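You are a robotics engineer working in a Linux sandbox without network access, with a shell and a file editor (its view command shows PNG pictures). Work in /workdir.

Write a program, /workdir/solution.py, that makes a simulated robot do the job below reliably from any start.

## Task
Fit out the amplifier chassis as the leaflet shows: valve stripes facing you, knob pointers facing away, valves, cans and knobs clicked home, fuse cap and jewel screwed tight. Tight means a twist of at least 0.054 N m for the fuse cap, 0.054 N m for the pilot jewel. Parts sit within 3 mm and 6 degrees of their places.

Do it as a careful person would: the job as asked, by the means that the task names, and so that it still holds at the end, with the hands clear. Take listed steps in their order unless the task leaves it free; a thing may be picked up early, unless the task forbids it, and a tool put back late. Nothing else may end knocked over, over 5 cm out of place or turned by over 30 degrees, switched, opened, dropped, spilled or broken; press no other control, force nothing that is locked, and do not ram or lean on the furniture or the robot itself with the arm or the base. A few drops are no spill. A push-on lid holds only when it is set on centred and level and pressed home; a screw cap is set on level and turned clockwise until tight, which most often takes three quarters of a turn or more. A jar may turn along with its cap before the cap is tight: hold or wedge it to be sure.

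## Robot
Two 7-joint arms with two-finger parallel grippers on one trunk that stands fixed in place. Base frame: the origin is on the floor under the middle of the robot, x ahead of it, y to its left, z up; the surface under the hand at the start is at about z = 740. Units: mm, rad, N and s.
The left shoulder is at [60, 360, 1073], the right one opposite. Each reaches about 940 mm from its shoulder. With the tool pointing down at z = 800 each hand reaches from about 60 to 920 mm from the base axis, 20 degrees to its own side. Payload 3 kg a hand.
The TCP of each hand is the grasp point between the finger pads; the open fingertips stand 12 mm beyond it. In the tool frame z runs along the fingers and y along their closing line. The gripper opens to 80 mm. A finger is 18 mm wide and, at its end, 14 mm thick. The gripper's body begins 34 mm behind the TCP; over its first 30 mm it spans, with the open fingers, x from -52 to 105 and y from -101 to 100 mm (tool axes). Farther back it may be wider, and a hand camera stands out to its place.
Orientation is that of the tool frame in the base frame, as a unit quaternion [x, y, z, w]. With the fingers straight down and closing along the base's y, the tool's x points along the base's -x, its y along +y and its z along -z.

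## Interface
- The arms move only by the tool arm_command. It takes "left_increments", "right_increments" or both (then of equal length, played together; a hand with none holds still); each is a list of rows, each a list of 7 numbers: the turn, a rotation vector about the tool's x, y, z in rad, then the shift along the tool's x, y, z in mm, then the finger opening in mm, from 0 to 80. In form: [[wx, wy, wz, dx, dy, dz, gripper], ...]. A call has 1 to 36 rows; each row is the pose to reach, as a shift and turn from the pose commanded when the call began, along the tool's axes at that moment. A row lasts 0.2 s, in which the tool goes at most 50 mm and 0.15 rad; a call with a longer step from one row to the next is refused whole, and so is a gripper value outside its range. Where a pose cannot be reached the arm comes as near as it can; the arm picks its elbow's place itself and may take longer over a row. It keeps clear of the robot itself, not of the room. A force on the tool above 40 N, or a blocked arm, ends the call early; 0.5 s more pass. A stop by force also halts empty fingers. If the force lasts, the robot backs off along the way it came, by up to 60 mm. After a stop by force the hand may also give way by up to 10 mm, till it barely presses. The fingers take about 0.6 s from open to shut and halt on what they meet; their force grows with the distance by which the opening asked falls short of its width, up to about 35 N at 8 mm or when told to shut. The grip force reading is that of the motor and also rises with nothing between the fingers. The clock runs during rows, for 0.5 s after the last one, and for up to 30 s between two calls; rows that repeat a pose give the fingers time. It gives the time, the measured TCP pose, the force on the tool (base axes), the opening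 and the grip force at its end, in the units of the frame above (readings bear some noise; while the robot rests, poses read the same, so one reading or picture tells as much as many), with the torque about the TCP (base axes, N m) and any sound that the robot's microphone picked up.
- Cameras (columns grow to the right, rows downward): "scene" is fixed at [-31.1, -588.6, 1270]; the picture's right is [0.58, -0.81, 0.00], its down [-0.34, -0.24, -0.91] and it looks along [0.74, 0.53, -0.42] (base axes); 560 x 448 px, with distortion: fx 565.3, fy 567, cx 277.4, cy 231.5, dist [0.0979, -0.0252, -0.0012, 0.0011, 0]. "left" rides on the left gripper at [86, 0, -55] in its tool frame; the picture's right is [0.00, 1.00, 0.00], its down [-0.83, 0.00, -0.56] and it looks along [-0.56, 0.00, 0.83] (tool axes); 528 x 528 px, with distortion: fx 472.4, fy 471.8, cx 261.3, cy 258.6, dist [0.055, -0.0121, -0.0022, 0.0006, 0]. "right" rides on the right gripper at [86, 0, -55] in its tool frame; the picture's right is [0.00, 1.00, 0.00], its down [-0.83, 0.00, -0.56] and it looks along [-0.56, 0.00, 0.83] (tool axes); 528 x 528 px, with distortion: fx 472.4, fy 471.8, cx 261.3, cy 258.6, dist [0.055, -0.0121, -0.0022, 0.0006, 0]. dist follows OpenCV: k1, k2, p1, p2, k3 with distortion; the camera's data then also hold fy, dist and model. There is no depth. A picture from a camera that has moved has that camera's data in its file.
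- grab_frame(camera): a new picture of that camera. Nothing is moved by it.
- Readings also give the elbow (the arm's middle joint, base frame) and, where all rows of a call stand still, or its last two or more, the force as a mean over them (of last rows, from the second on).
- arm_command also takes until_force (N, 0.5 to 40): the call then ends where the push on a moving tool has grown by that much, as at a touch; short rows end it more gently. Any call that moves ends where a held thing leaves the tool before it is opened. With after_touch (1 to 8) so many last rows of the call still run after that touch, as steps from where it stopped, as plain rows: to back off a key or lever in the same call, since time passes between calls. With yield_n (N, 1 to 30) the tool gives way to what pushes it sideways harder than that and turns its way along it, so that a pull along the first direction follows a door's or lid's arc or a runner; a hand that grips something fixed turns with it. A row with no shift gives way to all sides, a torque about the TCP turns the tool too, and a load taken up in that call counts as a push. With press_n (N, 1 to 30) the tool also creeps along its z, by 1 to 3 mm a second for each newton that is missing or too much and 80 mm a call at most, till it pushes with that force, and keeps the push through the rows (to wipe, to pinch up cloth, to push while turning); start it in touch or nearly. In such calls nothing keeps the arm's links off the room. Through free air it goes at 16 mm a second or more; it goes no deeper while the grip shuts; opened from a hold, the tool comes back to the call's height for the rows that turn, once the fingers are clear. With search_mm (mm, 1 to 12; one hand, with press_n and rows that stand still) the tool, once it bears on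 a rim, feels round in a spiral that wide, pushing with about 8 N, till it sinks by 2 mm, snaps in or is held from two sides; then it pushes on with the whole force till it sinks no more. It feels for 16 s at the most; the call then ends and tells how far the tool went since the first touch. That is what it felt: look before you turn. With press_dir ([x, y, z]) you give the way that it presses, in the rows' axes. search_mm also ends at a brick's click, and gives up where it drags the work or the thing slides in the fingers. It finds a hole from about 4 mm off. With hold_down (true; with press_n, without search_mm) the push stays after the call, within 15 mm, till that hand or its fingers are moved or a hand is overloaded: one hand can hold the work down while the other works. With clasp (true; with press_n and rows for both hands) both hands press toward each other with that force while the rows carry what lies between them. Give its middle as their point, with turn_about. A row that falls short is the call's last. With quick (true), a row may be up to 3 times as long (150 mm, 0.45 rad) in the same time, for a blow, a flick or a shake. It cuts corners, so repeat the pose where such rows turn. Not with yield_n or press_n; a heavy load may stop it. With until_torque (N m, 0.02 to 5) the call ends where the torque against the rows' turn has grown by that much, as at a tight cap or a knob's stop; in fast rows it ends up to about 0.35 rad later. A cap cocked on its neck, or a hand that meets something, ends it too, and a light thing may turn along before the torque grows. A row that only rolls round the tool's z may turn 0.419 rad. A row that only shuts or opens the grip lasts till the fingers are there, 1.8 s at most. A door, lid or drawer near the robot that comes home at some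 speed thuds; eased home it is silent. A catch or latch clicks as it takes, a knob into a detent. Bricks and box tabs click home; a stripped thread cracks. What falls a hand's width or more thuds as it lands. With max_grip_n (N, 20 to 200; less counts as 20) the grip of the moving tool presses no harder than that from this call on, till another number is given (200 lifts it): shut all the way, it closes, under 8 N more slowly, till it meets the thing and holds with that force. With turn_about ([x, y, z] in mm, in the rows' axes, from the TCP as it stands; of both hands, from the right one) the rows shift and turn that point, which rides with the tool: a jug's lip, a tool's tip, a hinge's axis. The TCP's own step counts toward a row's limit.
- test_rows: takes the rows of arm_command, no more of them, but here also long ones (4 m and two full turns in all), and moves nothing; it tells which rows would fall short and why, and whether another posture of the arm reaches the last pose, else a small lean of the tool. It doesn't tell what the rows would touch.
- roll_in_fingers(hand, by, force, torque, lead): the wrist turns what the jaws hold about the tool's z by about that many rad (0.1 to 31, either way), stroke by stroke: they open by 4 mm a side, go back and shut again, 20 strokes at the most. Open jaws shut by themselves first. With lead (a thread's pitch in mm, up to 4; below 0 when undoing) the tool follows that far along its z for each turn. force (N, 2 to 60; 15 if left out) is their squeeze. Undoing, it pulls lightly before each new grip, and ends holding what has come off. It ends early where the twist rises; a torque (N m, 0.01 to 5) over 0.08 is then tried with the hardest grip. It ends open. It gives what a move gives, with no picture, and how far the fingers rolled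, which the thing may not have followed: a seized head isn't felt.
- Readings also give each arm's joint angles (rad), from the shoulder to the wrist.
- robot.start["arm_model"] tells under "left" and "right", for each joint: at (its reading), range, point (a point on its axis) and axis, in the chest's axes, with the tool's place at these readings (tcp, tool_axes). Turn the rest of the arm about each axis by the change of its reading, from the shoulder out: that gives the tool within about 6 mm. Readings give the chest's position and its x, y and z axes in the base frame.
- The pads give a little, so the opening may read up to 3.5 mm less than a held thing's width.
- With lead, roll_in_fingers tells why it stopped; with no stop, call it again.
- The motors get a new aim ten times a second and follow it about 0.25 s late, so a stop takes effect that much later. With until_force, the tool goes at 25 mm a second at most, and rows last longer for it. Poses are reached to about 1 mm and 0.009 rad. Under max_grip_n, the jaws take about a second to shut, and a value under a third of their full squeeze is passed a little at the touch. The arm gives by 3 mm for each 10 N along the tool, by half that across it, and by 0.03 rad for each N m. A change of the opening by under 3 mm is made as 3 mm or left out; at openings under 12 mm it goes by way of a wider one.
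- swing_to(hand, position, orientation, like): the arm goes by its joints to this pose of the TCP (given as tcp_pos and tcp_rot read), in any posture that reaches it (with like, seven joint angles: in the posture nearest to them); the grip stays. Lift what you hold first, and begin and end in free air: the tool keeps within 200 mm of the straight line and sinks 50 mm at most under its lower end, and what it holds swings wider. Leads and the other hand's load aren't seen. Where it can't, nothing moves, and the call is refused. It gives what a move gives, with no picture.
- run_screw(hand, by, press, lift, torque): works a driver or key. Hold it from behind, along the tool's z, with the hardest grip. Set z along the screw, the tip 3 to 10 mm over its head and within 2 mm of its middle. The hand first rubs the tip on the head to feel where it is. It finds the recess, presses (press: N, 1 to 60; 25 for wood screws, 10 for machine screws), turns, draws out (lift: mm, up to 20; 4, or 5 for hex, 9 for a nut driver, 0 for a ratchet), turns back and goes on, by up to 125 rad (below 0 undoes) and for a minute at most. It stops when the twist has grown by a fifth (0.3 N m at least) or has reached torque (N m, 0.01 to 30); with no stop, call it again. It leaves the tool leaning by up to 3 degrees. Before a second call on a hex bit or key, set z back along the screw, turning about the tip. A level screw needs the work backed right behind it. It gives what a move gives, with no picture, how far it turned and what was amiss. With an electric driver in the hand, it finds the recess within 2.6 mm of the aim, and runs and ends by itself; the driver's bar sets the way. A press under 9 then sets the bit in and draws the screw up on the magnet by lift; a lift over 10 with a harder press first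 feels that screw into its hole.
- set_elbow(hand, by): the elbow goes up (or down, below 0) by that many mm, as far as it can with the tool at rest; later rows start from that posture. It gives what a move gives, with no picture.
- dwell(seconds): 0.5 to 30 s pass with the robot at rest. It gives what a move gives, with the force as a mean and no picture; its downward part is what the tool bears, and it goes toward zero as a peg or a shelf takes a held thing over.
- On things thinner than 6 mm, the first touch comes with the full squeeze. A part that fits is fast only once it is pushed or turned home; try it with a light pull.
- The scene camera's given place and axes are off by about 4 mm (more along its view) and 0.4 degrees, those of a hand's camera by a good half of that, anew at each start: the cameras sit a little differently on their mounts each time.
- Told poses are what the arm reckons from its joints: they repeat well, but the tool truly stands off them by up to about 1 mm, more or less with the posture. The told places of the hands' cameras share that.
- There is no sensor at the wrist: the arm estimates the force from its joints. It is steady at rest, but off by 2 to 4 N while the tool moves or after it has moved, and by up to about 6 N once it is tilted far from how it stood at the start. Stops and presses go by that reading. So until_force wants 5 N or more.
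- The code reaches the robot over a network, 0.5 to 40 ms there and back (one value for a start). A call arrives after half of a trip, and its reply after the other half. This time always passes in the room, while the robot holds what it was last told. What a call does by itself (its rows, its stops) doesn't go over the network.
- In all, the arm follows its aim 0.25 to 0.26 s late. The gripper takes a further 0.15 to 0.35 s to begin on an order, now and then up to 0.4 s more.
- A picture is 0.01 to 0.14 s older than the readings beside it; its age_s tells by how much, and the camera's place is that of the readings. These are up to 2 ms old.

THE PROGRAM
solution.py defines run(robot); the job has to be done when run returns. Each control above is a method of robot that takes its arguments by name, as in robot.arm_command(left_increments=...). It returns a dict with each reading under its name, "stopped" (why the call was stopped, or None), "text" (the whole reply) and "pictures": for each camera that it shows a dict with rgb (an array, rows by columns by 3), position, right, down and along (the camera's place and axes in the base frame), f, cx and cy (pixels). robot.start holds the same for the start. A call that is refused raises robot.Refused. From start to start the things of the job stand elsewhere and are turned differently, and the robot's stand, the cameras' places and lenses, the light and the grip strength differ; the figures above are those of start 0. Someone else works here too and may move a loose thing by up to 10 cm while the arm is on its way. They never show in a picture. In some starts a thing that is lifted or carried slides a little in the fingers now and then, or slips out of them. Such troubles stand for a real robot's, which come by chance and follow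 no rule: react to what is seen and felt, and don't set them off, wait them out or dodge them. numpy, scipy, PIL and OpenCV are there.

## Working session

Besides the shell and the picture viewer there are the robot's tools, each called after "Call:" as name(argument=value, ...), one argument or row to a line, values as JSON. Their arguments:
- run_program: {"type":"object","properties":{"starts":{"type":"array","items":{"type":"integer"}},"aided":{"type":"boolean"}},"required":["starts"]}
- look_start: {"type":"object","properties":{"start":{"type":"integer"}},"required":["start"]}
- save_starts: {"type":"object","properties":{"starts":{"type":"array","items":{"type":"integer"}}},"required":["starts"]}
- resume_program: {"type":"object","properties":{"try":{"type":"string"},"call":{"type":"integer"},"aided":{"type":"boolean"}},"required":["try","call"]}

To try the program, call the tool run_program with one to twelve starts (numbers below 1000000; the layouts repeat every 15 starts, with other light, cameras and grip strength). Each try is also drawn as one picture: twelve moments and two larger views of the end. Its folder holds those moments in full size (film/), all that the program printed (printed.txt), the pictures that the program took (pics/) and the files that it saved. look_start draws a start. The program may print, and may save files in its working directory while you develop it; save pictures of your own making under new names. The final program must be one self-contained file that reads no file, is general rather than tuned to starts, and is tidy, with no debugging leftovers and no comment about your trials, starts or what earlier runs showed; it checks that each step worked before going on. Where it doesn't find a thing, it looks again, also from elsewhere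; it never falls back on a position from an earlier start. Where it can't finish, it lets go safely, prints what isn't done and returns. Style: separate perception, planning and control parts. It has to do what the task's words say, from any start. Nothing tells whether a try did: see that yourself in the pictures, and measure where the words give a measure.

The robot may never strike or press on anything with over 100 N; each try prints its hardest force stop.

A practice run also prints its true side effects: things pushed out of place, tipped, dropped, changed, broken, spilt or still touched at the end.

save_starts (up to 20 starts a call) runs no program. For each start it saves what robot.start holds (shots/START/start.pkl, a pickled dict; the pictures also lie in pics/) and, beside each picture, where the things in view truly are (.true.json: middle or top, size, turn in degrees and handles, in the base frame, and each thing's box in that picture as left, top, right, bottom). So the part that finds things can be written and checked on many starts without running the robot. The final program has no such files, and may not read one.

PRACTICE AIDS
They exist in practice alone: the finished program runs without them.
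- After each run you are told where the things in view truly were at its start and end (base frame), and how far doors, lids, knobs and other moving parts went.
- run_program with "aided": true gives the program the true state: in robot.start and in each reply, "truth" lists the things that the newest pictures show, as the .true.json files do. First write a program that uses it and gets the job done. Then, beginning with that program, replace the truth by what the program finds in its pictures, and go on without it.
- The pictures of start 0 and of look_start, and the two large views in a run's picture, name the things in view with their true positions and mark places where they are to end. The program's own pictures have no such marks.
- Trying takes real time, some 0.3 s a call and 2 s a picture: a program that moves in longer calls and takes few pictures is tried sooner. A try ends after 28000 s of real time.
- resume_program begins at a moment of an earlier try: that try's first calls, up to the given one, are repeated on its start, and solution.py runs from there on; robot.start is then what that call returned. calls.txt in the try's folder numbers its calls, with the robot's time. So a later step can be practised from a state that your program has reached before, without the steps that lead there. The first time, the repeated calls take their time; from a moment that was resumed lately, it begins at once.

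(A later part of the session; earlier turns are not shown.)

```bash
cd /workdir/dev && cat src/34_find.py src/36_marks.py src/38_scene.py
```

```text
# =============================================================================
# Perception: finding loose parts
# =============================================================================

# Middles and spreads of tones, measured from the tone of the mat.
COLOURS = {
    "mat": ((-0.1, 0.0, 0.0), (0.6, 0.045, 0.05)),
    "wood": ((0.25, 0.38, 0.19), (0.45, 0.05, 0.06)),
    "floor": ((-0.7, 0.39, 0.05), (0.6, 0.055, 0.1)),
    "grey": ((0.1, 0.215, -0.09), (0.9, 0.05, 0.09)),
    "orange": ((0.2, 0.53, 0.68), (0.4, 0.07, 0.17)),
    "red": ((-0.2, 1.3, 0.03), (0.5, 0.3, 0.17)),
}


def measure_mat_tone(views):
    """The tone that one camera gives to the mat."""
    points = np.stack(grid(np.arange(-165, 150, 6), np.arange(-375, 376, 6), [MAT_LEVEL]), -1)
    tones = np.concatenate([lookup(view.tones, view.project(points[view.shows(points, CHASSIS)])) for view in views])
    green = tones[tones[:, 1] < np.percentile(tones[:, 1], 20) + 0.08]
    return np.median(green, 0)


class Colours:
    """How strongly each pixel of a view speaks for (1) or against (-1) each colour of a part."""

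    def __init__(self, view):
        self.view = view
        tones = view.tones - view.mat_tone.astype(np.float32)
        on_mat = length(tones[..., 1:]) < 0.05
        if on_mat.mean() > 0.03:
            tones[..., 0] -= np.clip(np.percentile(tones[on_mat, 0], 60), -0.4, 0.4)
        likely = {name: np.exp(-0.5 * np.sum(((tones - np.float32(middle)) / np.float32(spread)) ** 2, 2))
                  for name, (middle, spread) in COLOURS.items()}
        self.ground = likely["mat"] + likely["wood"] + likely["floor"]
        self.open = cv2.copyMakeBorder((~view.covered_by(view.hands, 4))[2:-2, 2:-2].astype(np.float32), 2, 2, 2, 2, cv2.BORDER_CONSTANT)
        plain = view.covered_by([LEAFLET, *STANDS, *view.fixed], 2)
        self.known = plain | (self.open == 0)
        found = {name: likely[name] / (likely[name] + self.ground + 0.02) for name in ("grey", "orange", "red")}
        found["dark"] = found["grey"] * np.clip((0.3 - tones[..., 0]) / 0.3, 0, 1)
        found["bright"] = found["grey"] * np.clip((tones[..., 0] - 0.0) / 0.35, 0, 1)
        pixel_area = (length(view.eye - MAT_LEVEL * Z - view.eye * [1, 1, 0]) / axis(view.pose)[2] / view.focal[0]) ** 2
        for name in ("orange", "red"):
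            labels = ndimage.label(blur(found[name], 2.0) > 0.4)[0]
            found[name][(np.bincount(labels.ravel())[labels] * pixel_area > 1800) & (labels > 0)] = 0
        self.evidence = {}
        for name, share in found.items():
            evidence = blur(2 * share - 1, 1.2)
            self.evidence[name] = self.open * np.where(plain & (name not in ("orange", "red")), np.minimum(evidence, 0), evidence)

    def explain(self, solids):
        """Pixels of a part that has been recognised speak for no other."""
        covered = self.view.covered_by(solids, 1)
        self.known |= self.view.covered_by(solids, 4)
        for evidence in self.evidence.values():
            evidence[covered] = np.minimum(evidence[covered], -0.2)


def silhouette(kind, poses, eye):
    """Patches of points on and just round a part, for a stack of poses: (colour, points, weights)."""
    along, sight = axis(poses), unit(eye - apply(poses, kind.middle))
    side = unit(np.cross(along, sight) + 1e-6)
    front = np.cross(side, along)
    cosine, sine = np.sum(along * sight, 1)[:, None], np.sum(front * sight, 1)[:, None]
    facing, margin = np.where(cosine > 0, 1.0, -1.0), 2.5
    sky = 0.5 * np.arctan2(side[:, 2:], front[:, 2:] + 0.1)    # shiny flanks that face down mirror the ground

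    def points(heights, across, forward):
        heights, across, forward = np.broadcast_arrays(heights, across, forward + 0 * sine)
        return (origin(poses)[:, None] + heights[..., None] * along[:, None] + across[..., None] * side[:, None]
                + forward[..., None] * front[:, None])

    patches, arc = [], np.radians([-42, -14, 14, 42])
    for radius, low, high, colour, outer, weight in kind.paint:
        stations = np.linspace(low + 2, high - 2, int((high - low) / 14) + 2)
        area = 50 * outer * (0.3 + 0.7 * sine)
        heights, angles = grid(stations, arc)
        patches.append((colour, points(heights, radius * np.sin(angles + sky), radius * np.cos(angles + sky)), weight * area))
        heights, signs = grid(stations, [-1, 1])
        patches.append((colour, points(heights, signs * (outer + margin), 0.0), -0.45 * area))
    for sign, band in ((1, max(kind.paint, key=lambda b: b[2])), (-1, min(kind.paint, key=lambda b: b[1]))):
        radius, low, high, colour, outer, weight = band
        end, disc = (high if sign > 0 else low), circle(0.7 * radius, np.arange(30, 360, 60))
        patches.append((colour, points(end, disc[:, 0], disc[:, 1]), (60 if sign > 0 and kind is not CAN else 20) * outer * weight * np.maximum(sign * cosine, 0)))
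        beyond, reach = (kind.length if sign > 0 else 0) + sign * margin * sine, outer + margin * abs(cosine)
        rim = points(beyond, reach * np.sin(1.3 * arc), -sign * facing * reach * np.cos(1.3 * arc))
        patches.append((colour, rim, -14 * outer + 0 * sine))
    return patches


def colour_score(kind, poses, colours):
    """How well the colours of the views agree with each pose (-1 to 1), and how many views show it."""
    total, seen = np.zeros(len(poses)), np.zeros(len(poses))
    for colour in colours:
        view = colour.view
        near = np.all(abs(view.project(apply(poses, kind.middle)) - view.centre) < view.centre + 20, 1)
        if not near.any():
            continue
        agree = shown = whole = 0
        for name, points, weight in silhouette(kind, poses[near], view.eye):
            pixels, weight = view.project(points), weight[:, 0]
            agree = agree + weight * lookup(colour.evidence[name], pixels).mean(1)
            shown = shown + abs(weight) * lookup(colour.open, pixels).mean(1)
            whole = whole + abs(weight)
        clear = ~np.any([solid.blocks(view.eye, apply(poses[near], kind.middle) + 8 * Z) for solid in CHASSIS], 0)
        total[near] += clear * agree / whole
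        seen[near] += clear * shown / whole
    return total / (seen + 0.25), seen


def support_gaps(kind, poses):
    """How far each half of a part floats above (or sinks into) what it could lie on."""
    gaps = np.min([solid.distance(kind.lowest_line(poses)) for solid in SUPPORTS], 0)
    upper = kind.profile[:, 1] > kind.length / 2
    return np.stack([gaps[..., ~upper].min(-1), gaps[..., upper].min(-1)], -1)


def set_on_ground(kind, poses):
    points = kind.lowest_line(poses)
    return shift(z=(ground_level(points) - points[..., 2]).max(-1)) @ poses


def colour_peaks(kind, colours, most):
    """Places where the views show a patch of the colour of a part's first band."""
    radius, low, high, name = kind.paint[0][:4]
    found = []
    for colour in colours:
        under = shift(*(colour.view.eye + axis(colour.view.pose) * (MAT_LEVEL - colour.view.eye[2]) / axis(colour.view.pose)[2]))
        patch, _, points = colour.view.plan_view(colour.evidence[name], shift(z=radius) @ under, 260, 2.0)
        size = min(radius, high - low) / 2.0
        inner = blur(patch, 0.5 * size)
        merit = inner - 0.5 * blur(patch, 1.5 * size)
        crest = sum(merit == cv2.dilate(merit, np.ones(window)) for window in ((1, 5), (5, 1)))
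        peaks = (crest >= (1 if high - low > 30 or name == "dark" else 2)) & (inner > 0.0)
        peaks &= (points[..., 0] > TABLE_EDGE - 50) & (points[..., 0] < 300) & (abs(points[..., 1]) < 600)
        rays = points[peaks] - colour.view.eye
        level = ground_level(points[peaks]) + radius
        found += list(zip(merit[peaks], colour.view.eye + rays * ((level - colour.view.eye[2]) / rays[:, 2])[:, None]))
    left, places = np.reshape([place for _, place in sorted(found, key=lambda peak: -peak[0])], (-1, 3)), []
    while len(left) and len(places) < most:
        places.append(left[0])
        left = left[length(left - left[0]) > 9]
    return np.reshape(places, (-1, 3))


def first_guesses(kind, colours):
    """Poses of a part lying, leaning or standing at the peaks of its colour."""
    places = colour_peaks(kind, colours, 120 if kind in (POWER, CAN) else 40)
    small = kind.family == "small"
    headings, tilts = grid(np.arange(0, 360, 30 if small else 15), (90, 42) if small else (90, 77, 103))
    if kind.family != "valve":
        headings, tilts = np.r_[headings, 0], np.r_[tilts, 0]
    turned = turn(Z, headings) @ turn(Y, tilts) @ shift(z=-np.mean(kind.paint[0][1:3]))
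    poses = set_on_ground(kind, (shift(*places.T)[:, None] @ turned).reshape(-1, 4, 4))
    return poses


def holder_poses(kind):
    holders = {"valve": RINGS, "fuse": [FUSE_STAND]}.get(kind.family, [])
    return np.reshape([shift(x, y, MAT_LEVEL + 1) for x, y in holders], (-1, 4, 4))


def distinct(kind, poses, scores, most, apart):
    """Indices of the best poses whose ends lie some way apart."""
    ends, chosen = apply(poses, np.array([0 * Z, kind.length * Z])), []
    for i in np.argsort(-scores):
        if not chosen or length(ends[chosen] - ends[i]).max(1).min() > apart:
            chosen.append(i)
            if len(chosen) == most:
                break
    return chosen


def stands(poses):
    return axis(poses)[..., 2] > 0.995


def unsteadiness(kind, poses):
    """0 for a part that rests by itself, 1 if something unknown would have to prop it, more off the table."""
    propped = np.tanh(np.maximum(support_gaps(kind, poses).max(-1) - 1, 0) / 3) * ~stands(poses)
    return propped + np.clip((TABLE_EDGE - kind.length / 5 - apply(poses, kind.middle)[..., 0]) / 3, 0, 9)


def climb(kind, poses, colours):
    """Moves each pose, on the ground, to where the colours agree best with it."""
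    along, across, swing, tip = grid(*[(0, -1, 1)] * 4)
    lever = np.degrees(2 / max(kind.length, 1.5 * kind.width))
    for size in (5, 3.5, 2.5, 1.5, 1):
        centred = frame_along(Z, axis(poses), apply(poses, kind.middle))[:, None]
        lying = ~stands(poses)[:, None]
        moves = shift(size * along, size * across) @ turn(Z, size * lever * swing) @ turn(Y, size * lever * tip * lying)
        moved = set_on_ground(kind, centred @ moves @ inverse(centred) @ poses[:, None])
        scores = colour_score(kind, moved.reshape(-1, 4, 4), colours)[0].reshape(len(poses), -1)
        scores -= 0.12 * unsteadiness(kind, moved)
        poses = moved[np.arange(len(poses)), scores.argmax(1)]
    return poses, scores.max(1)


def resting(kind, pose):
    """A prior: the part stays near a pose, and most likely touches what it lies on."""
    if stands(pose):
        return near_to(pose, kind, np.array([6.0, 6.0, 0.1]), 1.5 if kind.family == "valve" else 0.1)
    loose = near_to(pose, kind, np.array([6.0, 6.0, 4.0]), 12.0)
    return lambda poses: np.c_[loose(poses), 5 * np.tanh(support_gaps(kind, poses) / 2.5)]


def upended(kind, pose):
    return pose @ shift(z=kind.length) @ FLIP


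@dataclass(eq=False)
class Sighting:
    kind: Kind
    pose: np.ndarray
    colour: float
    edges: float
    seen: float

    @property
    def score(self):
        usual = stands(self.pose) == (self.kind is not CAN)
        return 0.5 * self.colour + self.edges + 0.05 * usual - 0.06 * unsteadiness(self.kind, self.pose)


def best_views(views, point, most):
    views = [view for view in views if view.shows(point[None])[0]]
    return sorted(views, key=lambda view: length(view.eye - point))[:most]


def settle(kind, pose, colours):
    """Fits a part's edges, starting from a pose, and rates the result."""
    views = best_views([colour.view for colour in colours], apply(pose, kind.middle) + 8 * Z, 3)
    shifts = np.linspace(-1, 1, 15) * np.clip(kind.length / 9, 4, 8)
    swings = [0] if stands(pose) else np.linspace(-1, 1, 9) * np.clip(600 / kind.length, 7, 20)
    about = frame_along(Z, axis(pose), apply(pose, kind.middle))
    pose = search_edges(kind, pose, views, about, (shifts, shifts, [0], [0], [0], swings))
    pose, edges = fit_edges(kind, pose, views, resting(kind, pose))
    colour, seen = colour_score(kind, pose[None], colours)
    return Sighting(kind, pose, colour[0], edges, seen[0])


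def sight_kind(kind, colours, expected, count):
    """Candidates for the parts of one kind, starting also from the poses where some are expected."""
    poses = [] if kind is FUSE else first_guesses(kind, colours)
    if len(poses):
        scores = colour_score(kind, poses, colours)[0] - 0.08 * unsteadiness(kind, poses)
        poses = poses[distinct(kind, poses, scores, 6 * count + 8, 12)]
        poses, scores = climb(kind, poses, colours)
        poses = [poses[i] for i in distinct(kind, poses, scores, 3 * count + 3, 8) if scores[i] > 0.12]
    if kind is POWER:
        poses = [*poses, *[upended(kind, pose) for pose in poses]]
    if kind.family == "small":
        poses = [*poses, *[set_on_ground(kind, shift(*apply(pose, kind.middle))) for pose in poses if not stands(pose)]]
    held = holder_poses(kind)
    held = held[colour_score(kind, held, colours)[0] > -0.1] if len(held) else held
    return [settle(kind, pose, colours) for pose in [*poses, *held, *expected]]


def overlap(a, b):
    """How deep two parts would reach into each other."""
    spine = apply(a.pose, np.linspace(0.15, 0.85, 7)[:, None] * Z * a.kind.length)
    return a.kind.width / 2 - min(solid.at(b.pose).distance(spine).min() for solid in b.kind.body)


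def find_parts(colours, counts, expected, thorough):
    """The best sightings that do not share their room, no more of each kind than there are.

    Large and plain ones are taken first.  A faint one counts where a part was expected, or in a thorough search."""
    def credible(sighting, floor):
        middle = apply(sighting.pose, sighting.kind.middle)
        awaited = any(part.kind is sighting.kind and length(part.middle - middle) < 15 for part in expected)
        return sighting.score > floor and (thorough or awaited or sighting.score > 0.66)

    chosen = []
    for kinds, floor in (([RECTIFIER, PREAMP, POWER, CAN], 0.52), ([JEWEL, KNOB, CAP], 0.52), (KINDS, 0.33)):
        wanted = counts if thorough or floor > 0.5 else {kind: sum(part.kind is kind for part in expected) for kind in kinds}
        missing = {kind: wanted[kind] - sum(c.kind is kind for c in chosen) for kind in kinds}
        sightings = [sighting for kind, count in missing.items() if count > 0
                     for sighting in sight_kind(kind, colours, [p.pose for p in expected if p.kind is kind], count)]
        ALL.extend(sightings)  #D
        for sighting in sorted(sightings, key=lambda s: -s.score):
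            if (credible(sighting, floor) and missing[sighting.kind] > 0
                    and all(max(overlap(sighting, c), overlap(c, sighting)) < 11 for c in chosen)):
                chosen.append(sighting)
                missing[sighting.kind] -= 1
                for colour in colours:
                    colour.explain([solid.at(sighting.pose) for solid in sighting.kind.body])
    return chosen
ALL=[]  #D


# =============================================================================
# Perception: stripes, pointers and what else lies on the table
# =============================================================================

AZIMUTHS = np.arange(0.0, 360.0, 2.0)


def peak_azimuth(profile, peak, half_width):
    """The middle of the bump that a profile over AZIMUTHS has round an index."""
    near = np.arange(-half_width, half_width + 1)
    bump = profile[(peak + near) % len(profile)]
    bump = np.maximum(bump - (bump.max() + max(bump[0], bump[-1])) / 2, 0) + 1e-9
    return wrap(AZIMUTHS[peak] + 2.0 * (near @ bump) / bump.sum())


def find_stripe(pose, view):
    """The azimuth of a valve's stripe (or None), how squarely it is seen, and which azimuths were examined."""
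    heights = np.linspace(BASE_BOTTOM + 4, BASE_TOP - 4, 5)
    points = apply(pose, (circle(BASE_RADIUS, AZIMUTHS) + heights[:, None, None] * Z).reshape(-1, 3)).reshape(5, -1, 3)
    sight = unit(apply(inverse(pose), view.eye) - circle(BASE_RADIUS, AZIMUTHS) - Z * heights[2])
    across = np.hypot(sight[:, 0], sight[:, 1])
    facing = np.sum(sight * circle(1, AZIMUTHS), 1) / across * (across > 0.25)
    shown = view.shows(points) & (facing > 0.15)
    blue = np.sum(lookup(view.rgb[..., 2], view.project(points)) * shown, 0) / np.maximum(shown.sum(0), 1)
    white = np.log(blue + 12)
    examined = ndimage.minimum_filter1d((shown.sum(0) >= 2).astype(int), 13, mode="wrap") * (facing > 0.35) > 0
    ridge = ndimage.minimum_filter1d(white, 5, mode="wrap") - np.maximum(np.roll(white, 6), np.roll(white, -6))
    peak = np.argmax(ridge * examined)
    LOG.append((ridge[peak] * examined[peak], AZIMUTHS[peak], facing[peak]))  #D
    if not examined[peak] or ridge[peak] < 0.45:
        return None, 0.0, examined
    return peak_azimuth(blue, peak, 7), facing[peak], examined


def find_pointer(pose, view):
    """The azimuth of a knob's pointer (or None), how squarely it is seen, and which azimuths were examined."""
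    radii = np.linspace(3.5, 9.0, 8)
    points = apply(pose, (circle(1, AZIMUTHS) * radii[:, None, None] + Z * KNOB.length).reshape(-1, 3)).reshape(8, -1, 3)
    facing = axis(pose) @ unit(view.eye - points[0, 0])
    shown = view.shows(points) & (facing > 0.3)
    examined = shown.sum(0) >= 4
    if not examined.any():
        return None, 0.0, examined
    grey = lookup(view.grey, view.project(points))
    dark = np.sum((np.median(grey[shown]) - grey) * shown, 0) / np.maximum(shown.sum(0), 1) * examined
    peak = np.argmax(dark - np.maximum(np.roll(dark, 10), np.roll(dark, -10)))
    LOG.append((dark[peak], AZIMUTHS[peak], facing))  #D
    if dark[peak] - max(dark[peak - 10], dark[(peak + 10) % len(dark)]) < 0.2:
        return None, 0.0, examined
    return peak_azimuth(dark, peak, 10), facing, examined
LOG=[]  #D


class Footprint:
    """Things on the table that are no parts: their outline in plan, and one height for all of it."""

    STEP, CORNER, SHAPE = 2.0, np.array([TABLE_EDGE, -640.0]), (270, 640)

    def __init__(self, mask, top):
        self.field = ((ndimage.distance_transform_edt(~mask) - ndimage.distance_transform_edt(mask)) * self.STEP).astype(np.float32)
        self.top, self.pose, self.half = top, shift(z=top), np.array([1e3, 1e3, 0])

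    def distance(self, points):
        beside = lookup(self.field, ((points[..., :2] - self.CORNER) / self.STEP)[..., ::-1]) - self.STEP / 2
        above = points[..., 2] - self.top
        return np.hypot(np.maximum(beside, 0), np.maximum(above, 0)) + np.minimum(np.maximum(beside, above), 0)


def find_clutter(colours):
    """Footprints of whatever hides the table beside the mat; the wider a thing, the taller it is taken to be."""
    cells = np.stack(grid(*map(np.arange, Footprint.SHAPE), [0]), -1).reshape(*Footprint.SHAPE, 3)
    points = cells * Footprint.STEP + [*Footprint.CORNER, TABLE_LEVEL + 8]
    taken, seen = np.zeros(Footprint.SHAPE), np.full(Footprint.SHAPE, 1e-3)
    for colour in colours:
        pixels = colour.view.project(points)
        weight = lookup((~colour.known).astype(np.float32), pixels) * unit(colour.view.eye - points)[..., 2] ** 12
        taken += weight * lookup(blur(0.03 / (colour.ground + 0.03), 1.0), pixels)
        seen += weight
    mask = (taken / seen > 0.5) & (MAT.distance(points) > 5) & (points[..., 0] > TABLE_EDGE + 20)
    mask = ndimage.binary_fill_holes(ndimage.binary_closing(mask))
    depth = ndimage.distance_transform_edt(mask) * Footprint.STEP
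    layers = []
    for radius, height in ((2.5, 8), (5.5, 15), (12, 19), (24, 55)):
        core = depth > radius
        if core.any():
            layers.append(Footprint(ndimage.distance_transform_edt(~core) * Footprint.STEP <= radius, TABLE_LEVEL + height))
    return layers


# =============================================================================
# Perception: what is known of the bench
# =============================================================================

@dataclass(eq=False)
class Part:
    """A part at a pose or, while it is held, at a grip (its pose in the tool frame)."""
    kind: Kind
    pose: np.ndarray
    grip: np.ndarray = None
    marked: bool = False        # whether its mark has been seen; if not, +x is where it most likely is
    unseen: np.ndarray = field(default_factory=lambda: np.ones(len(AZIMUTHS), bool))

    def solids(self, pose=None):
        return [solid.at(self.pose if pose is None else pose) for solid in self.kind.body]

    @property
    def middle(self):
        return apply(self.pose, self.kind.middle)

    def roll(self, degrees):
        self.pose = self.pose @ turn(Z, degrees)
        self.grip = None if self.grip is None else self.grip @ turn(Z, degrees)
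        self.unseen = np.roll(self.unseen, -int(round(degrees / 2)))

    def read_mark(self, views):
        """Turns the part's frame to its mark if the views show it, and tells whether they do."""
        if self.kind not in MARKED:
            return False
        found = [(find_pointer if self.kind is KNOB else find_stripe)(self.pose, view) for view in views]
        azimuth, squarely, _ = max(found, key=lambda f: f[1])
        examined = np.any([f[2] for f in found], 0)
        if azimuth is not None:
            self.marked, self.unseen = True, abs(wrap(AZIMUTHS - azimuth)) < 20
            self.roll(azimuth)
            return True
        self.unseen &= ~examined
        if not self.unseen.any():
            self.marked, self.unseen = False, ~examined
        if not self.marked and self.unseen.any() and not self.unseen.all():
            depth = ndimage.distance_transform_edt(np.tile(self.unseen, 3))[len(AZIMUTHS):-len(AZIMUTHS)]
            self.roll(AZIMUTHS[depth.argmax()])
        return False


class Scene:
    """The loose parts, the fitted ones and the clutter."""

    BEYOND = [Solid.box((362, -1500, -110), (600, 1500, 400))] + [
        Solid.box((TABLE_EDGE, side * 600, -110), (600, side * 1500, 20)) for side in (-1, 1)]

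    def __init__(self):
        self.loose, self.fitted, self.clutter = [], {}, []

    def installed(self, without=None):
        return [solid for part in self.fitted.values() if part is not without for solid in part.solids()]

    def obstacles(self, *without):
        loose = [solid for part in self.loose if part not in without for solid in part.solids()]
        return FIXTURES + self.BEYOND + self.clutter + self.installed() + loose

    def around(self, seat):
        """The obstacles to a hand at a seat: all but what the part goes on to."""
        return [solid for solid in self.obstacles() if length(origin(solid.pose)[:2] - origin(seat.pose)[:2]) > 1
                or origin(solid.pose)[2] < 0 or (seat.kind is FUSE)]

    def outstanding(self, kind):
        return sum(seat.kind is kind and seat not in self.fitted for seat in SEATS)

    def update(self, views, survey=False):
        """Takes in what the views show: finds anew the parts that they cover and keeps the rest."""
        def covered(part):
            spine = apply(part.pose, np.linspace(0.1, 0.9, 5)[:, None] * Z * part.kind.length) + Z * part.kind.width / 3
            return survey or max(view.shows(spine).mean() for view in views) > 0.9

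        expected = [part for part in self.loose if covered(part)]
        kept = [part for part in self.loose if part not in expected]
        colours = [Colours(view) for view in views]
        for colour in colours:
            colour.explain([solid for part in kept for solid in part.solids()] + self.installed())
        counts = {kind: self.outstanding(kind) for kind in KINDS}
        sightings = find_parts(colours, counts, expected, survey)
        fresh = [Part(sighting.kind, sighting.pose) for sighting in sightings]
        fresh = [part for part in fresh if covered(part) and all(overlap(part, other) < 11 for other in kept)]
        for kind in KINDS:
            surplus = sum(part.kind is kind for part in fresh + kept) - counts[kind]
            for _ in range(surplus):
                newcomers = [p for p in fresh if p.kind is kind]
                kept.remove(min((p for p in kept if p.kind is kind), key=lambda p: min(length(p.middle - n.middle) for n in newcomers)))
        self.loose = kept + fresh
        if survey:
            self.clutter = find_clutter(colours)
        return fresh
```

```bash
cd /workdir/dev && cat src/40_planning.py src/42_grasps.py
```

```text
# =============================================================================
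# Planning: the arms
# =============================================================================

class Chain:
    """Kinematics of one arm."""

    MARGIN = np.array([0.15, 0.15, 0.15, 0.05, 0.15, 0.12, 0.10])
    STRAIGHT_ELBOW = 0.52

    def __init__(self, model, chest):
        self.home = np.array(model["at"], float)
        self.low, self.high = np.array(model["range"], float).T + [self.MARGIN, -self.MARGIN]
        self.low[3] = self.STRAIGHT_ELBOW
        self.points = apply(chest, np.array(model["point"], float))
        self.axes = unit(np.array(model["axis"], float) @ chest[:3, :3].T)
        self.tool = chest @ frame(rotation(rotation_vector(np.array(model["tool_axes"], float).T)), model["tcp"])

    def forward(self, joints):
        """Tool poses, and a point on and the direction of each joint axis, for rows of joint angles."""
        carried, points, axes = np.eye(4)[None].repeat(len(joints), 0), [], []
        for point, direction, angle in zip(self.points, self.axes, (joints - self.home).T):
            points.append(apply(carried, point))
            axes.append(carried[:, :3, :3] @ direction)
            turned = rotation(angle[:, None] * direction)
            carried = carried @ frame(turned, point - turned @ point)
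        return carried @ self.tool, np.stack(points, 1), np.stack(axes, 1)

    def solve(self, goals, seed, steps=24, rewind=True):
        """Joint angles for tool poses, and which of them are in reach.

        With rewind the wrist may be unwound by a whole turn to stay in its range."""
        joints = np.broadcast_to(seed, (len(goals), 7)).copy()
        for step in range(steps + 1):
            tools, points, axes = self.forward(joints)
            error = np.c_[(origin(goals) - origin(tools)) / 300, rotation_vector(goals @ inverse(tools))]
            if step == steps:
                break
            jacobian = np.concatenate([np.cross(axes, origin(tools)[:, None] - points) / 300, axes], 2)
            span = (2 * joints - self.low - self.high) / (self.high - self.low)
            relax = -0.3 * span ** 5 * [1, 1, 1, 0, 1, 1, 0]
            relax[:, 2] += 0.15 * (0.6 * joints[:, 0] - joints[:, 2])
            relax *= step < steps - 4
            rest = error - np.einsum("nji,nj->ni", jacobian, relax)
            normal = np.einsum("nji,njk->nik", jacobian, jacobian) + 1e-3 * np.eye(6)
            move = relax + (jacobian @ np.linalg.solve(normal, rest[..., None]))[..., 0]
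            joints += move / np.maximum(abs(move).max(1, keepdims=True) / 0.5, 1)
            joints[:, :6] = np.clip(joints[:, :6], self.low[:6], self.high[:6])
        if rewind:
            middle = (self.low[6] + self.high[6]) / 2
            joints[:, 6] = middle + np.radians(wrap(np.degrees(joints[:, 6] - middle)))
        reached = (length(error[:, :3]) < 0.3 / 300) & (length(error[:, 3:]) < 0.004)
        return joints, reached & (joints[:, 6] > self.low[6]) & (joints[:, 6] < self.high[6])

    def strain(self, joints):
        """A cost that grows as joints come near their limits."""
        return np.sum(((2 * joints - self.low - self.high) / (self.high - self.low)) ** 8, -1)

    def links(self, joints):
        """Centres of spheres of LINK_RADIUS that cover the wrist and the forearm."""
        points = self.forward(joints)[1]
        fractions = np.linspace(0, 1, 6)[:, None]
        return points[:, None, 5] + fractions * (points[:, None, 3] - points[:, None, 5])


LINK_RADIUS = 68.0


@cache
def finger_points(opening):
    return np.concatenate([solid.surface(5 if solid.half[0] < 9.5 else 9) for solid in fingers(opening)])


def hand_points(opening):
    return np.r_[HAND_POINTS, finger_points(round(opening))]


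def clearance(poses, points, solids, reach=40.0):
    """For each pose, the least distance (up to reach) of the points that it carries from the solids."""
    return cloud_clearance(apply(poses, points), solids, reach)


def cloud_clearance(clouds, solids, reach=40.0):
    least = np.full(len(clouds), reach)
    if not len(clouds):
        return least
    low, high = clouds.min(1), clouds.max(1)
    for solid in solids:
        extent = abs(solid.pose[:3, :3]) @ solid.half + reach
        near = np.all((low < origin(solid.pose) + extent) & (high > origin(solid.pose) - extent), axis=1)
        if near.any():
            least[near] = np.minimum(least[near], solid.distance(clouds[near]).min(1))
    return least


def travel_paths(chain, start, joints, goal, goal_joints):
    """Ways from start to goal, the shortest first, each as closely spaced poses and joint guesses."""
    direct = max(abs(goal_joints - joints).max() / 0.08, gap(start, goal)[0] / 15, 1)
    fractions = np.linspace(0, 1, int(np.ceil(direct)) + 1)
    guesses = joints + fractions[:, None] * (goal_joints - joints)
    swung = chain.forward(guesses)[0]
    swung = swung @ blend(inverse(swung[0]) @ start, inverse(swung[-1]) @ goal, fractions)
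    straight = frame(swung[:, :3, :3], origin(blend(start, goal, fractions)))
    yield straight, guesses
    yield swung, guesses
    top = max(origin(start)[2], origin(goal)[2])
    for rise, back in ((0, 0), (40, 0), (90, 0), (40, 70), (150, 0), (100, 120), (220, 60)):
        for middle in (straight, swung):
            raised = shift(-back, 0, np.maximum(top + rise - origin(middle)[:, 2], 0)) @ middle
            up = blend(start, raised[0], np.linspace(0, 1, int(gap(start, raised[0])[0] / 15) + 2)[:-1])
            down = blend(raised[-1], goal, np.linspace(0, 1, int(gap(goal, raised[-1])[0] / 15) + 2)[1:])
            yield np.r_[up, raised, down], np.r_[[joints] * len(up), guesses, [goal_joints] * len(down)]


def paced(path, speed, turn_speed):
    """The poses of a path after its first, respaced to one for each row of a command (speeds are per row)."""
    distances, angles = gap(path[:-1], path[1:])
    clock = np.r_[0, np.cumsum(np.maximum(np.maximum(distances / speed, angles / turn_speed), 1e-6))]
    ticks = np.linspace(0, clock[-1], int(np.ceil(clock[-1])) + 1)[1:]
    index = np.clip(np.searchsorted(clock, ticks) - 1, 0, len(path) - 2)
    return blend(path[index], path[index + 1], (ticks - clock[index]) / np.diff(clock)[index])


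def plan_looks(arm, target, distance, tilt, azimuth, roll, obstacles):
    """Tool poses whose camera looks at a target, about as wished, and what each falls short of the wish.

    The camera leans from the vertical towards the azimuth; its roll is free if None."""
    farther, steeper, aside, rolled = grid((1, 1.25, 1.6), (0, -12, -25, 10), (0, -25, 25, -55, 55), np.arange(-180, 180, 45))
    lean = turn(Z, azimuth + aside) @ turn(Y, tilt + steeper) @ turn(Z, (roll or 0) + rolled - azimuth - aside)
    cameras = shift(*target) @ lean @ shift(z=distance * farther) @ frame_along(-Z, Y, np.zeros(3))
    cost = 4 * (farther - 1) + abs(steeper) / 12 + abs(aside) / 25 + (roll is not None) * abs(rolled) / 30
    screens = [solid for solid in obstacles if isinstance(solid, Solid) and solid.distance(np.array([target]))[0] > 0]
    for point in target + circle(10, np.array([0, 120, 240])):
        cost += 2 * np.any([solid.blocks(point, origin(cameras)) for solid in screens], 0)
    tools = cameras @ inverse(arm.mount)
    clear = clearance(tools, moving_points(arm), obstacles, 25) > 20
    return tools[clear], cost[clear]


def grasp_poses(stations, pitches, rolls):
    """Tool poses in a part's frame, the pads closing across its axis at the given heights.

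    At pitch 0 the fingers come from the top, at 90 from the side with the camera towards the
    bottom.  At roll 0 the camera (or the whole hand, when pitched) is on the side of the mark."""
    return shift(z=stations) @ turn(Z, rolls) @ turn(Y, pitches) @ FLIP @ shift(z=-PAD_MIDDLE)


def hand_solids(tool, opening):
    return [solid.at(tool) for solid in HAND_BODY + fingers(opening)]


def link_solids(chain, joints):
    wrist, *_, elbow = chain.links(joints[None])[0]
    half = length(elbow - wrist) / 2 + LINK_RADIUS * 0.8
    return [Solid(frame_along(elbow - wrist, X, (wrist + elbow) / 2), (LINK_RADIUS, LINK_RADIUS, half), True)]


def arm_solids(arm):
    """What an arm takes up as it stands, with the part that it holds."""
    load = arm.part.solids(arm.pose @ arm.part.grip) if arm.part else []
    return hand_solids(arm.pose, arm.opening) + link_solids(arm.chain, arm.joints) + load


def moving_points(arm):
    """Points of a hand and of the part that it holds, in the tool frame."""
    if arm.part is None:
        return hand_points(arm.jaws)
    return np.r_[hand_points(arm.part.kind.width), apply(arm.part.grip, arm.part.kind.points)]


def postures(arm, goals, obstacles):
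    """Joint angles for tool poses, and their cost: infinite if out of reach or if a link would touch."""
    joints, reached = arm.chain.solve(goals, arm.joints)
    if not reached.all():
        second, found = arm.chain.solve(goals[~reached], arm.chain.home)
        joints[~reached], reached[~reached] = second, found
    reached &= cloud_clearance(arm.chain.links(joints), obstacles, LINK_RADIUS + 20) > LINK_RADIUS + 5
    cost = arm.chain.strain(joints) + 0.25 * abs(joints - arm.joints).max(1)
    return joints, np.where(reached, cost, np.inf)


def plan_travel(arm, goal, goal_joints, obstacles, margin=12.0):
    """A path to the goal that keeps clear of the obstacles, and the room along it; or None."""
    points = moving_points(arm)
    ends = clearance(np.array([arm.pose, goal]), points, obstacles)
    for path, guesses in travel_paths(arm.chain, arm.pose, arm.joints, goal, goal_joints):
        from_ends = np.array([gap(end, path)[0] for end in (arm.pose, goal)])
        wanted = np.minimum(margin, (ends[:, None] - 1.5 + 0.15 * from_ends).min(0))
        room = clearance(path, points, obstacles)
        if np.any(room < wanted):
            continue
        joints, reached = arm.chain.solve(path, guesses, 12, rewind=False)
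        links = cloud_clearance(arm.chain.links(joints), obstacles, LINK_RADIUS + 1)
        if reached[2:].all() and abs(np.diff(joints, axis=0)).max() < 0.45 and links[2:].min(initial=1e3) > LINK_RADIUS - 5:
            return path, room
    return None


def meeting_poses(holder, guest, visit):
    """Poses for a part at which its holder and the visiting hand both point inwards and down."""
    ways = {holder.side: axis(inverse(holder.part.grip)), guest.side: axis(visit)}
    across = unit(ways["right"] - ways["left"])
    opposed = angle_between(ways["right"], ways["left"]) > 150
    upright = frame_along(across, X if opposed else ways["right"] + ways["left"], np.zeros(3))
    level = frame_along(Y, -Z, np.zeros(3)) @ inverse(upright)
    pitches = np.arange(0, 360, 60) if opposed else (0, 30, 60)
    x, y, z, yaw, lean, pitch = grid([-110], [-40], (110, 160, 230), (-25, 0, 25), (-25, 0, 25), pitches)
    y = y + 0.5 * origin(holder.base)[1] + 40
    middle = (origin(visit) * Z + origin(inverse(holder.part.grip)) * Z) / 2
    poses = shift(x, y, z) @ turn(Z, yaw) @ turn(X, lean) @ turn(Y, -pitch) @ level @ shift(*-middle)
    return poses, z / 100 + (abs(yaw) + abs(lean)) / 100


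def plan_meetings(holder, guest, visit, standoff, opening, obstacles):
    """Tool poses for both hands, the best pair first, from which the guest can visit the held part."""
    poses, cost = meeting_poses(holder, guest, visit)
    poses = np.r_[poses, [holder.pose @ holder.part.grip]]
    cost = np.r_[cost, origin(poses[-1])[2] / 100 - 1.5]
    holds, visits = poses @ inverse(holder.part.grip), poses @ visit
    hold_joints, hold_cost = postures(holder, holds, obstacles)
    visit_joints, visit_cost = postures(guest, visits, obstacles)
    wait_joints, wait_cost = postures(guest, visits @ shift(z=-standoff), obstacles)
    smooth = abs(wait_joints - visit_joints).max(1) < 0.7
    smooth &= holder.chain.solve(holds @ shift(z=-standoff), hold_joints, 10, False)[1]
    cost = np.where(smooth, cost + hold_cost + visit_cost + 0.2 * wait_cost, np.inf)
    for i in np.argsort(cost)[:np.isfinite(cost).sum()]:
        links = guest.chain.links(visit_joints[i:i + 1])
        if (clearance(holds[i:i + 1], moving_points(holder), obstacles)[0] > 15
                and clearance(visits[i:i + 1], hand_points(opening), obstacles)[0] > 15
                and cloud_clearance(links, link_solids(holder.chain, hold_joints[i]), 200)[0] > LINK_RADIUS + 15):
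            yield holds[i], visits[i] @ shift(z=-standoff)



# =============================================================================
# Planning: grasps
# =============================================================================

STANDOFF = 50.0
PLAY = 12.0             # by how much the jaws are wider than a part when they come or go


def hand_room(tools, opening, obstacles, enough=12.0, floor=0.0):
    """Clearance of a hand at tool poses, its body needing more than its fingers; exact only above the floor."""
    room = clearance(tools, finger_points(round(opening)), obstacles, enough)
    left = room > floor
    room[left] = np.minimum(room[left], clearance(tools[left], HAND_POINTS, obstacles, enough + 1) - 1)
    return room


def approach_room(tools, opening, obstacles, enough=12.0, floor=0.0):
    """Clearance of a hand on its straight way in to tool poses."""
    room = np.full(len(tools), enough)
    for back in (0, 10, 22, 36, STANDOFF):
        left = room > floor
        room[left] = np.minimum(room[left], hand_room(tools[left] @ shift(z=-back), opening, obstacles, enough, floor))
    return room


def outside_hand(kind, grasps):
    return grasps[clearance(grasps, HAND_POINTS, kind.body) > 4]


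@cache
def final_grasps(kind):
    """Grasps in which a part can be fitted, and the hand's camera sees its mark."""
    if kind is KNOB:
        return grasp_poses(*grid([kind.crown], (0, 12, 20, 28), np.arange(0, 360, 30)))
    rolls = (0, -12, 12, -30, 30) if kind in MARKED else np.arange(0, 360, 30)
    return grasp_poses(*grid([kind.crown], [0], rolls))


def is_final(kind, grasps):
    """Which grasps are near enough to a final one."""
    distances, angles = gap(final_grasps(kind)[:, None], grasps[None])
    return np.any((distances < 8) & (angles < (10 if kind in MARKED else 17)), 0)


def seat_tools(arm, seat, grip, obstacles):
    """Tool poses that put a part so gripped on its seat, the best first, with joint angles and costs."""
    yaws = np.zeros(1) if seat.kind in MARKED else np.arange(0.0, 360.0, 10.0)
    tools = seat.pose @ turn(Z, yaws) @ inverse(grip)
    room = hand_room(tools, seat.kind.width + 8, obstacles, 8)
    tools, room = tools[room > 1], room[room > 1]
    if not len(tools):
        return tools, np.zeros((0, 7)), np.zeros(0)
    joints, cost = postures(arm, tools, obstacles)
    cost = cost + 4 / room + np.where(arm.chain.solve(shift(z=seat.entry + 25) @ tools, joints, 10, False)[1], 0, np.inf)
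    order = np.argsort(cost)[:np.isfinite(cost).sum()]
    return tools[order], joints[order], cost[order]


def fits(arm, seat, grip, obstacles):
    return bool(is_final(seat.kind, inverse(grip)[None])[0] and len(seat_tools(arm, seat, grip, obstacles)[0]))


def share_part(kind, held, visits):
    """Clearance between a hand that holds a part and then leaves, and another that comes to each of some grasps."""
    opening = kind.width + PLAY
    room = approach_room(visits, opening, hand_solids(held, opening), floor=2)
    for back in (20, STANDOFF):
        left = room > 2
        room[left] = np.minimum(room[left], hand_room(visits[left], opening, hand_solids(held @ shift(z=-back), opening), floor=2))
    return room


@cache
def relay_grasps(kind):
    """Grasps in which a long part is passed on (the final ones first), and which pairs of them go together."""
    rolls, foot = np.arange(0, 360, 45), kind.waists[0]
    others = [grasp_poses(*grid([kind.crown], [0], rolls)), grasp_poses(*grid([foot], (90, 135, 180), rolls))]
    grasps = np.concatenate([final_grasps(kind), outside_hand(kind, np.concatenate(others))])
    return grasps, np.array([share_part(kind, grasp, grasps) > 3 for grasp in grasps])


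class Routes:
    """For one seat: which final grasps each arm can use, and how many handovers other grasps are from them."""

    def __init__(self, arms, seat, obstacles):
        self.seat, self.kind, self.obstacles = seat, seat.kind, obstacles
        finals = final_grasps(seat.kind)
        if seat.kind in MARKED:
            self.usable = {arm.side: np.array([fits(arm, seat, inverse(g), obstacles) for g in finals]) for arm in arms}
        else:
            self.usable = {arm.side: np.full(len(finals), fits(arm, seat, inverse(finals[0]), obstacles)) for arm in arms}
        self.by_hand = seat.kind.length > 60
        if self.by_hand:
            self.grasps, pairs = relay_grasps(seat.kind)
            self.steps = {side: np.r_[np.where(usable, 0.0, np.inf), np.full(len(self.grasps) - len(finals), np.inf)]
                          for side, usable in self.usable.items()}
            for side, other in [("left", "right"), ("right", "left")] * 3:
                self.steps[side] = np.minimum(self.steps[side], 1 + np.where(pairs, self.steps[other], np.inf).min(1))

    def visits(self, guest, held):
        """Grasps for the guest to take over a held part, the best first, and the handovers that they cost."""
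        room = share_part(self.kind, held, self.grasps)
        cost = np.where(room > 3, 1 + self.steps[guest.side] + 1 / np.maximum(room, 3), np.inf) + np.arange(len(room)) / 1000
        order = np.argsort(cost)[:np.isfinite(cost).sum()]
        return self.grasps[order], cost[order]

    def effort(self, arm, guest, part, grasp):
        """Roughly how many changes of grip lie between picking a part in this grasp and fitting it."""
        finals = final_grasps(self.kind)[self.usable[arm.side]]
        distances, angles = gap(finals, grasp) if len(finals) else ([np.inf], [np.inf])
        known = part.marked or self.kind not in MARKED
        if known and np.any((np.array(distances) < 2) & (np.array(angles) < (4 if self.kind in MARKED else 17))):
            return 0.0
        if not self.by_hand:
            return 1.5 + max(angle_between(axis(grasp), -Z) - 28, 0) / 22
        guesses = [0] if known else (0, 50, -50)
        return np.mean([min(self.visits(guest, turn(Z, -guess) @ grasp)[1].min(initial=9), 9) for guess in guesses])


def pick_grasps(part):
    """Grasps from above for a part as it lies or stands, and how much less sure each is than the best."""
    kind = part.kind
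    up = inverse(part.pose)[:3, :3] @ Z
    facing_up = np.degrees(np.arctan2(up[1], up[0]))
    if kind.family == "small":
        pitches, backs = (12, 20, 28, 36, 44, 52, 62, 75, 90, 105, 120), (0, 2.5, 5.5)
    else:
        pitches, backs = (30, 45, 60, 75, 90, 105, 120, 135), (0, 3, 5.5)
    if stands(part.pose):
        rolls = np.arange(0, 360, 30 if kind.family == "small" else 15)
        stations, pitches = [kind.crown, kind.crown + 5, *[w for w in kind.waists if w > 40]], [0, *pitches[:4]]
    else:
        rolls, stations = facing_up + np.arange(-40, 41, 10), kind.waists
    station, pitch, roll, back, mirrored = grid(stations, pitches, rolls, backs, (0, 1))
    grasps = grasp_poses(station, pitch * (1 - 2 * mirrored), roll + 180 * mirrored) @ shift(z=-back)
    lean = angle_between(axis(part.pose @ grasps), -Z)
    sideways = np.degrees(np.arcsin(np.clip(abs((part.pose @ grasps)[:, 2, 1]), 0, 1)))
    overhang = np.maximum(abs(station - kind.length / 2) - (kind.length / 2 - 14), 0) * (kind.length > 60)
    doubt = back / 3.5 + (lean / 50) ** 2 + sideways / 25 + overhang / 6 + 0.8 * (stands(part.pose) & (station > kind.crown))
    keep = (lean < 62) & ~((pitch == 0) & (mirrored == 1))
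    keep[keep] = clearance(grasps[keep], HAND_POINTS, kind.body) > 4
    return grasps[keep], doubt[keep]


@dataclass
class Pick:
    arm: object
    part: Part
    grasp: np.ndarray
    opening: float
    cost: float
    effort: float


def clear_grasps(part, obstacles):
    """The grasps for which the hand has room, the surest first, with their openings and costs."""
    grasps, doubt = pick_grasps(part)
    tools = part.pose @ grasps
    ground = [solid for solid in obstacles if solid in (TABLE, MAT)]
    others = [solid for solid in obstacles if solid not in ground and solid.distance(part.middle[None])[0] < 330]
    costs, openings = np.full(len(grasps), np.inf), np.zeros(len(grasps))
    for play in (14, 9, 5):
        opening, left = part.kind.width + play, np.flatnonzero(costs > doubt + 6 / (play / 2))
        above = hand_room(tools[left], opening, ground, 4)
        left, above = left[above > 0.3], above[above > 0.3]
        room = np.minimum(approach_room(tools[left], opening, others, 7, 0.5), play / 2)
        cost = np.where(room > 0.5, doubt[left] + 6 / np.maximum(room, 0.5) + 1 / (above + 0.5), np.inf)
        better = cost < costs[left]
        costs[left[better]], openings[left[better]] = cost[better], opening
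    order = np.argsort(costs)[:np.isfinite(costs).sum()]
    return grasps[order], openings[order], costs[order]


def plan_pick(arms, part, obstacles, effort, avoid=()):
    """The best way for either arm to pick a part up, or None."""
    grasps, openings, costs = (column[:250] for column in clear_grasps(part, obstacles))
    if not len(grasps):
        return None
    tools, best = part.pose @ grasps, None
    for failed in avoid:
        distances, angles = gap(failed, tools)
        costs = costs + 3 * np.exp(-(distances / 10) ** 2 - (angles / 20) ** 2)
    for arm, guest in (arms, arms[::-1]):
        joints, strain = postures(arm, tools, obstacles)
        strain[~arm.chain.solve(tools @ shift(z=-STANDOFF), joints, 10, False)[1]] = np.inf
        total = costs + 0.6 * strain
        for i in np.argsort(total)[:60 if part.kind.length > 60 else None]:
            if total[i] < (best.cost if best else np.inf):
                changes = effort(arm, guest, part, grasps[i])
                if best is None or total[i] + 1.2 * changes < best.cost:
                    best = Pick(arm, part, grasps[i], openings[i], total[i] + 1.2 * changes, changes)
    return best
```

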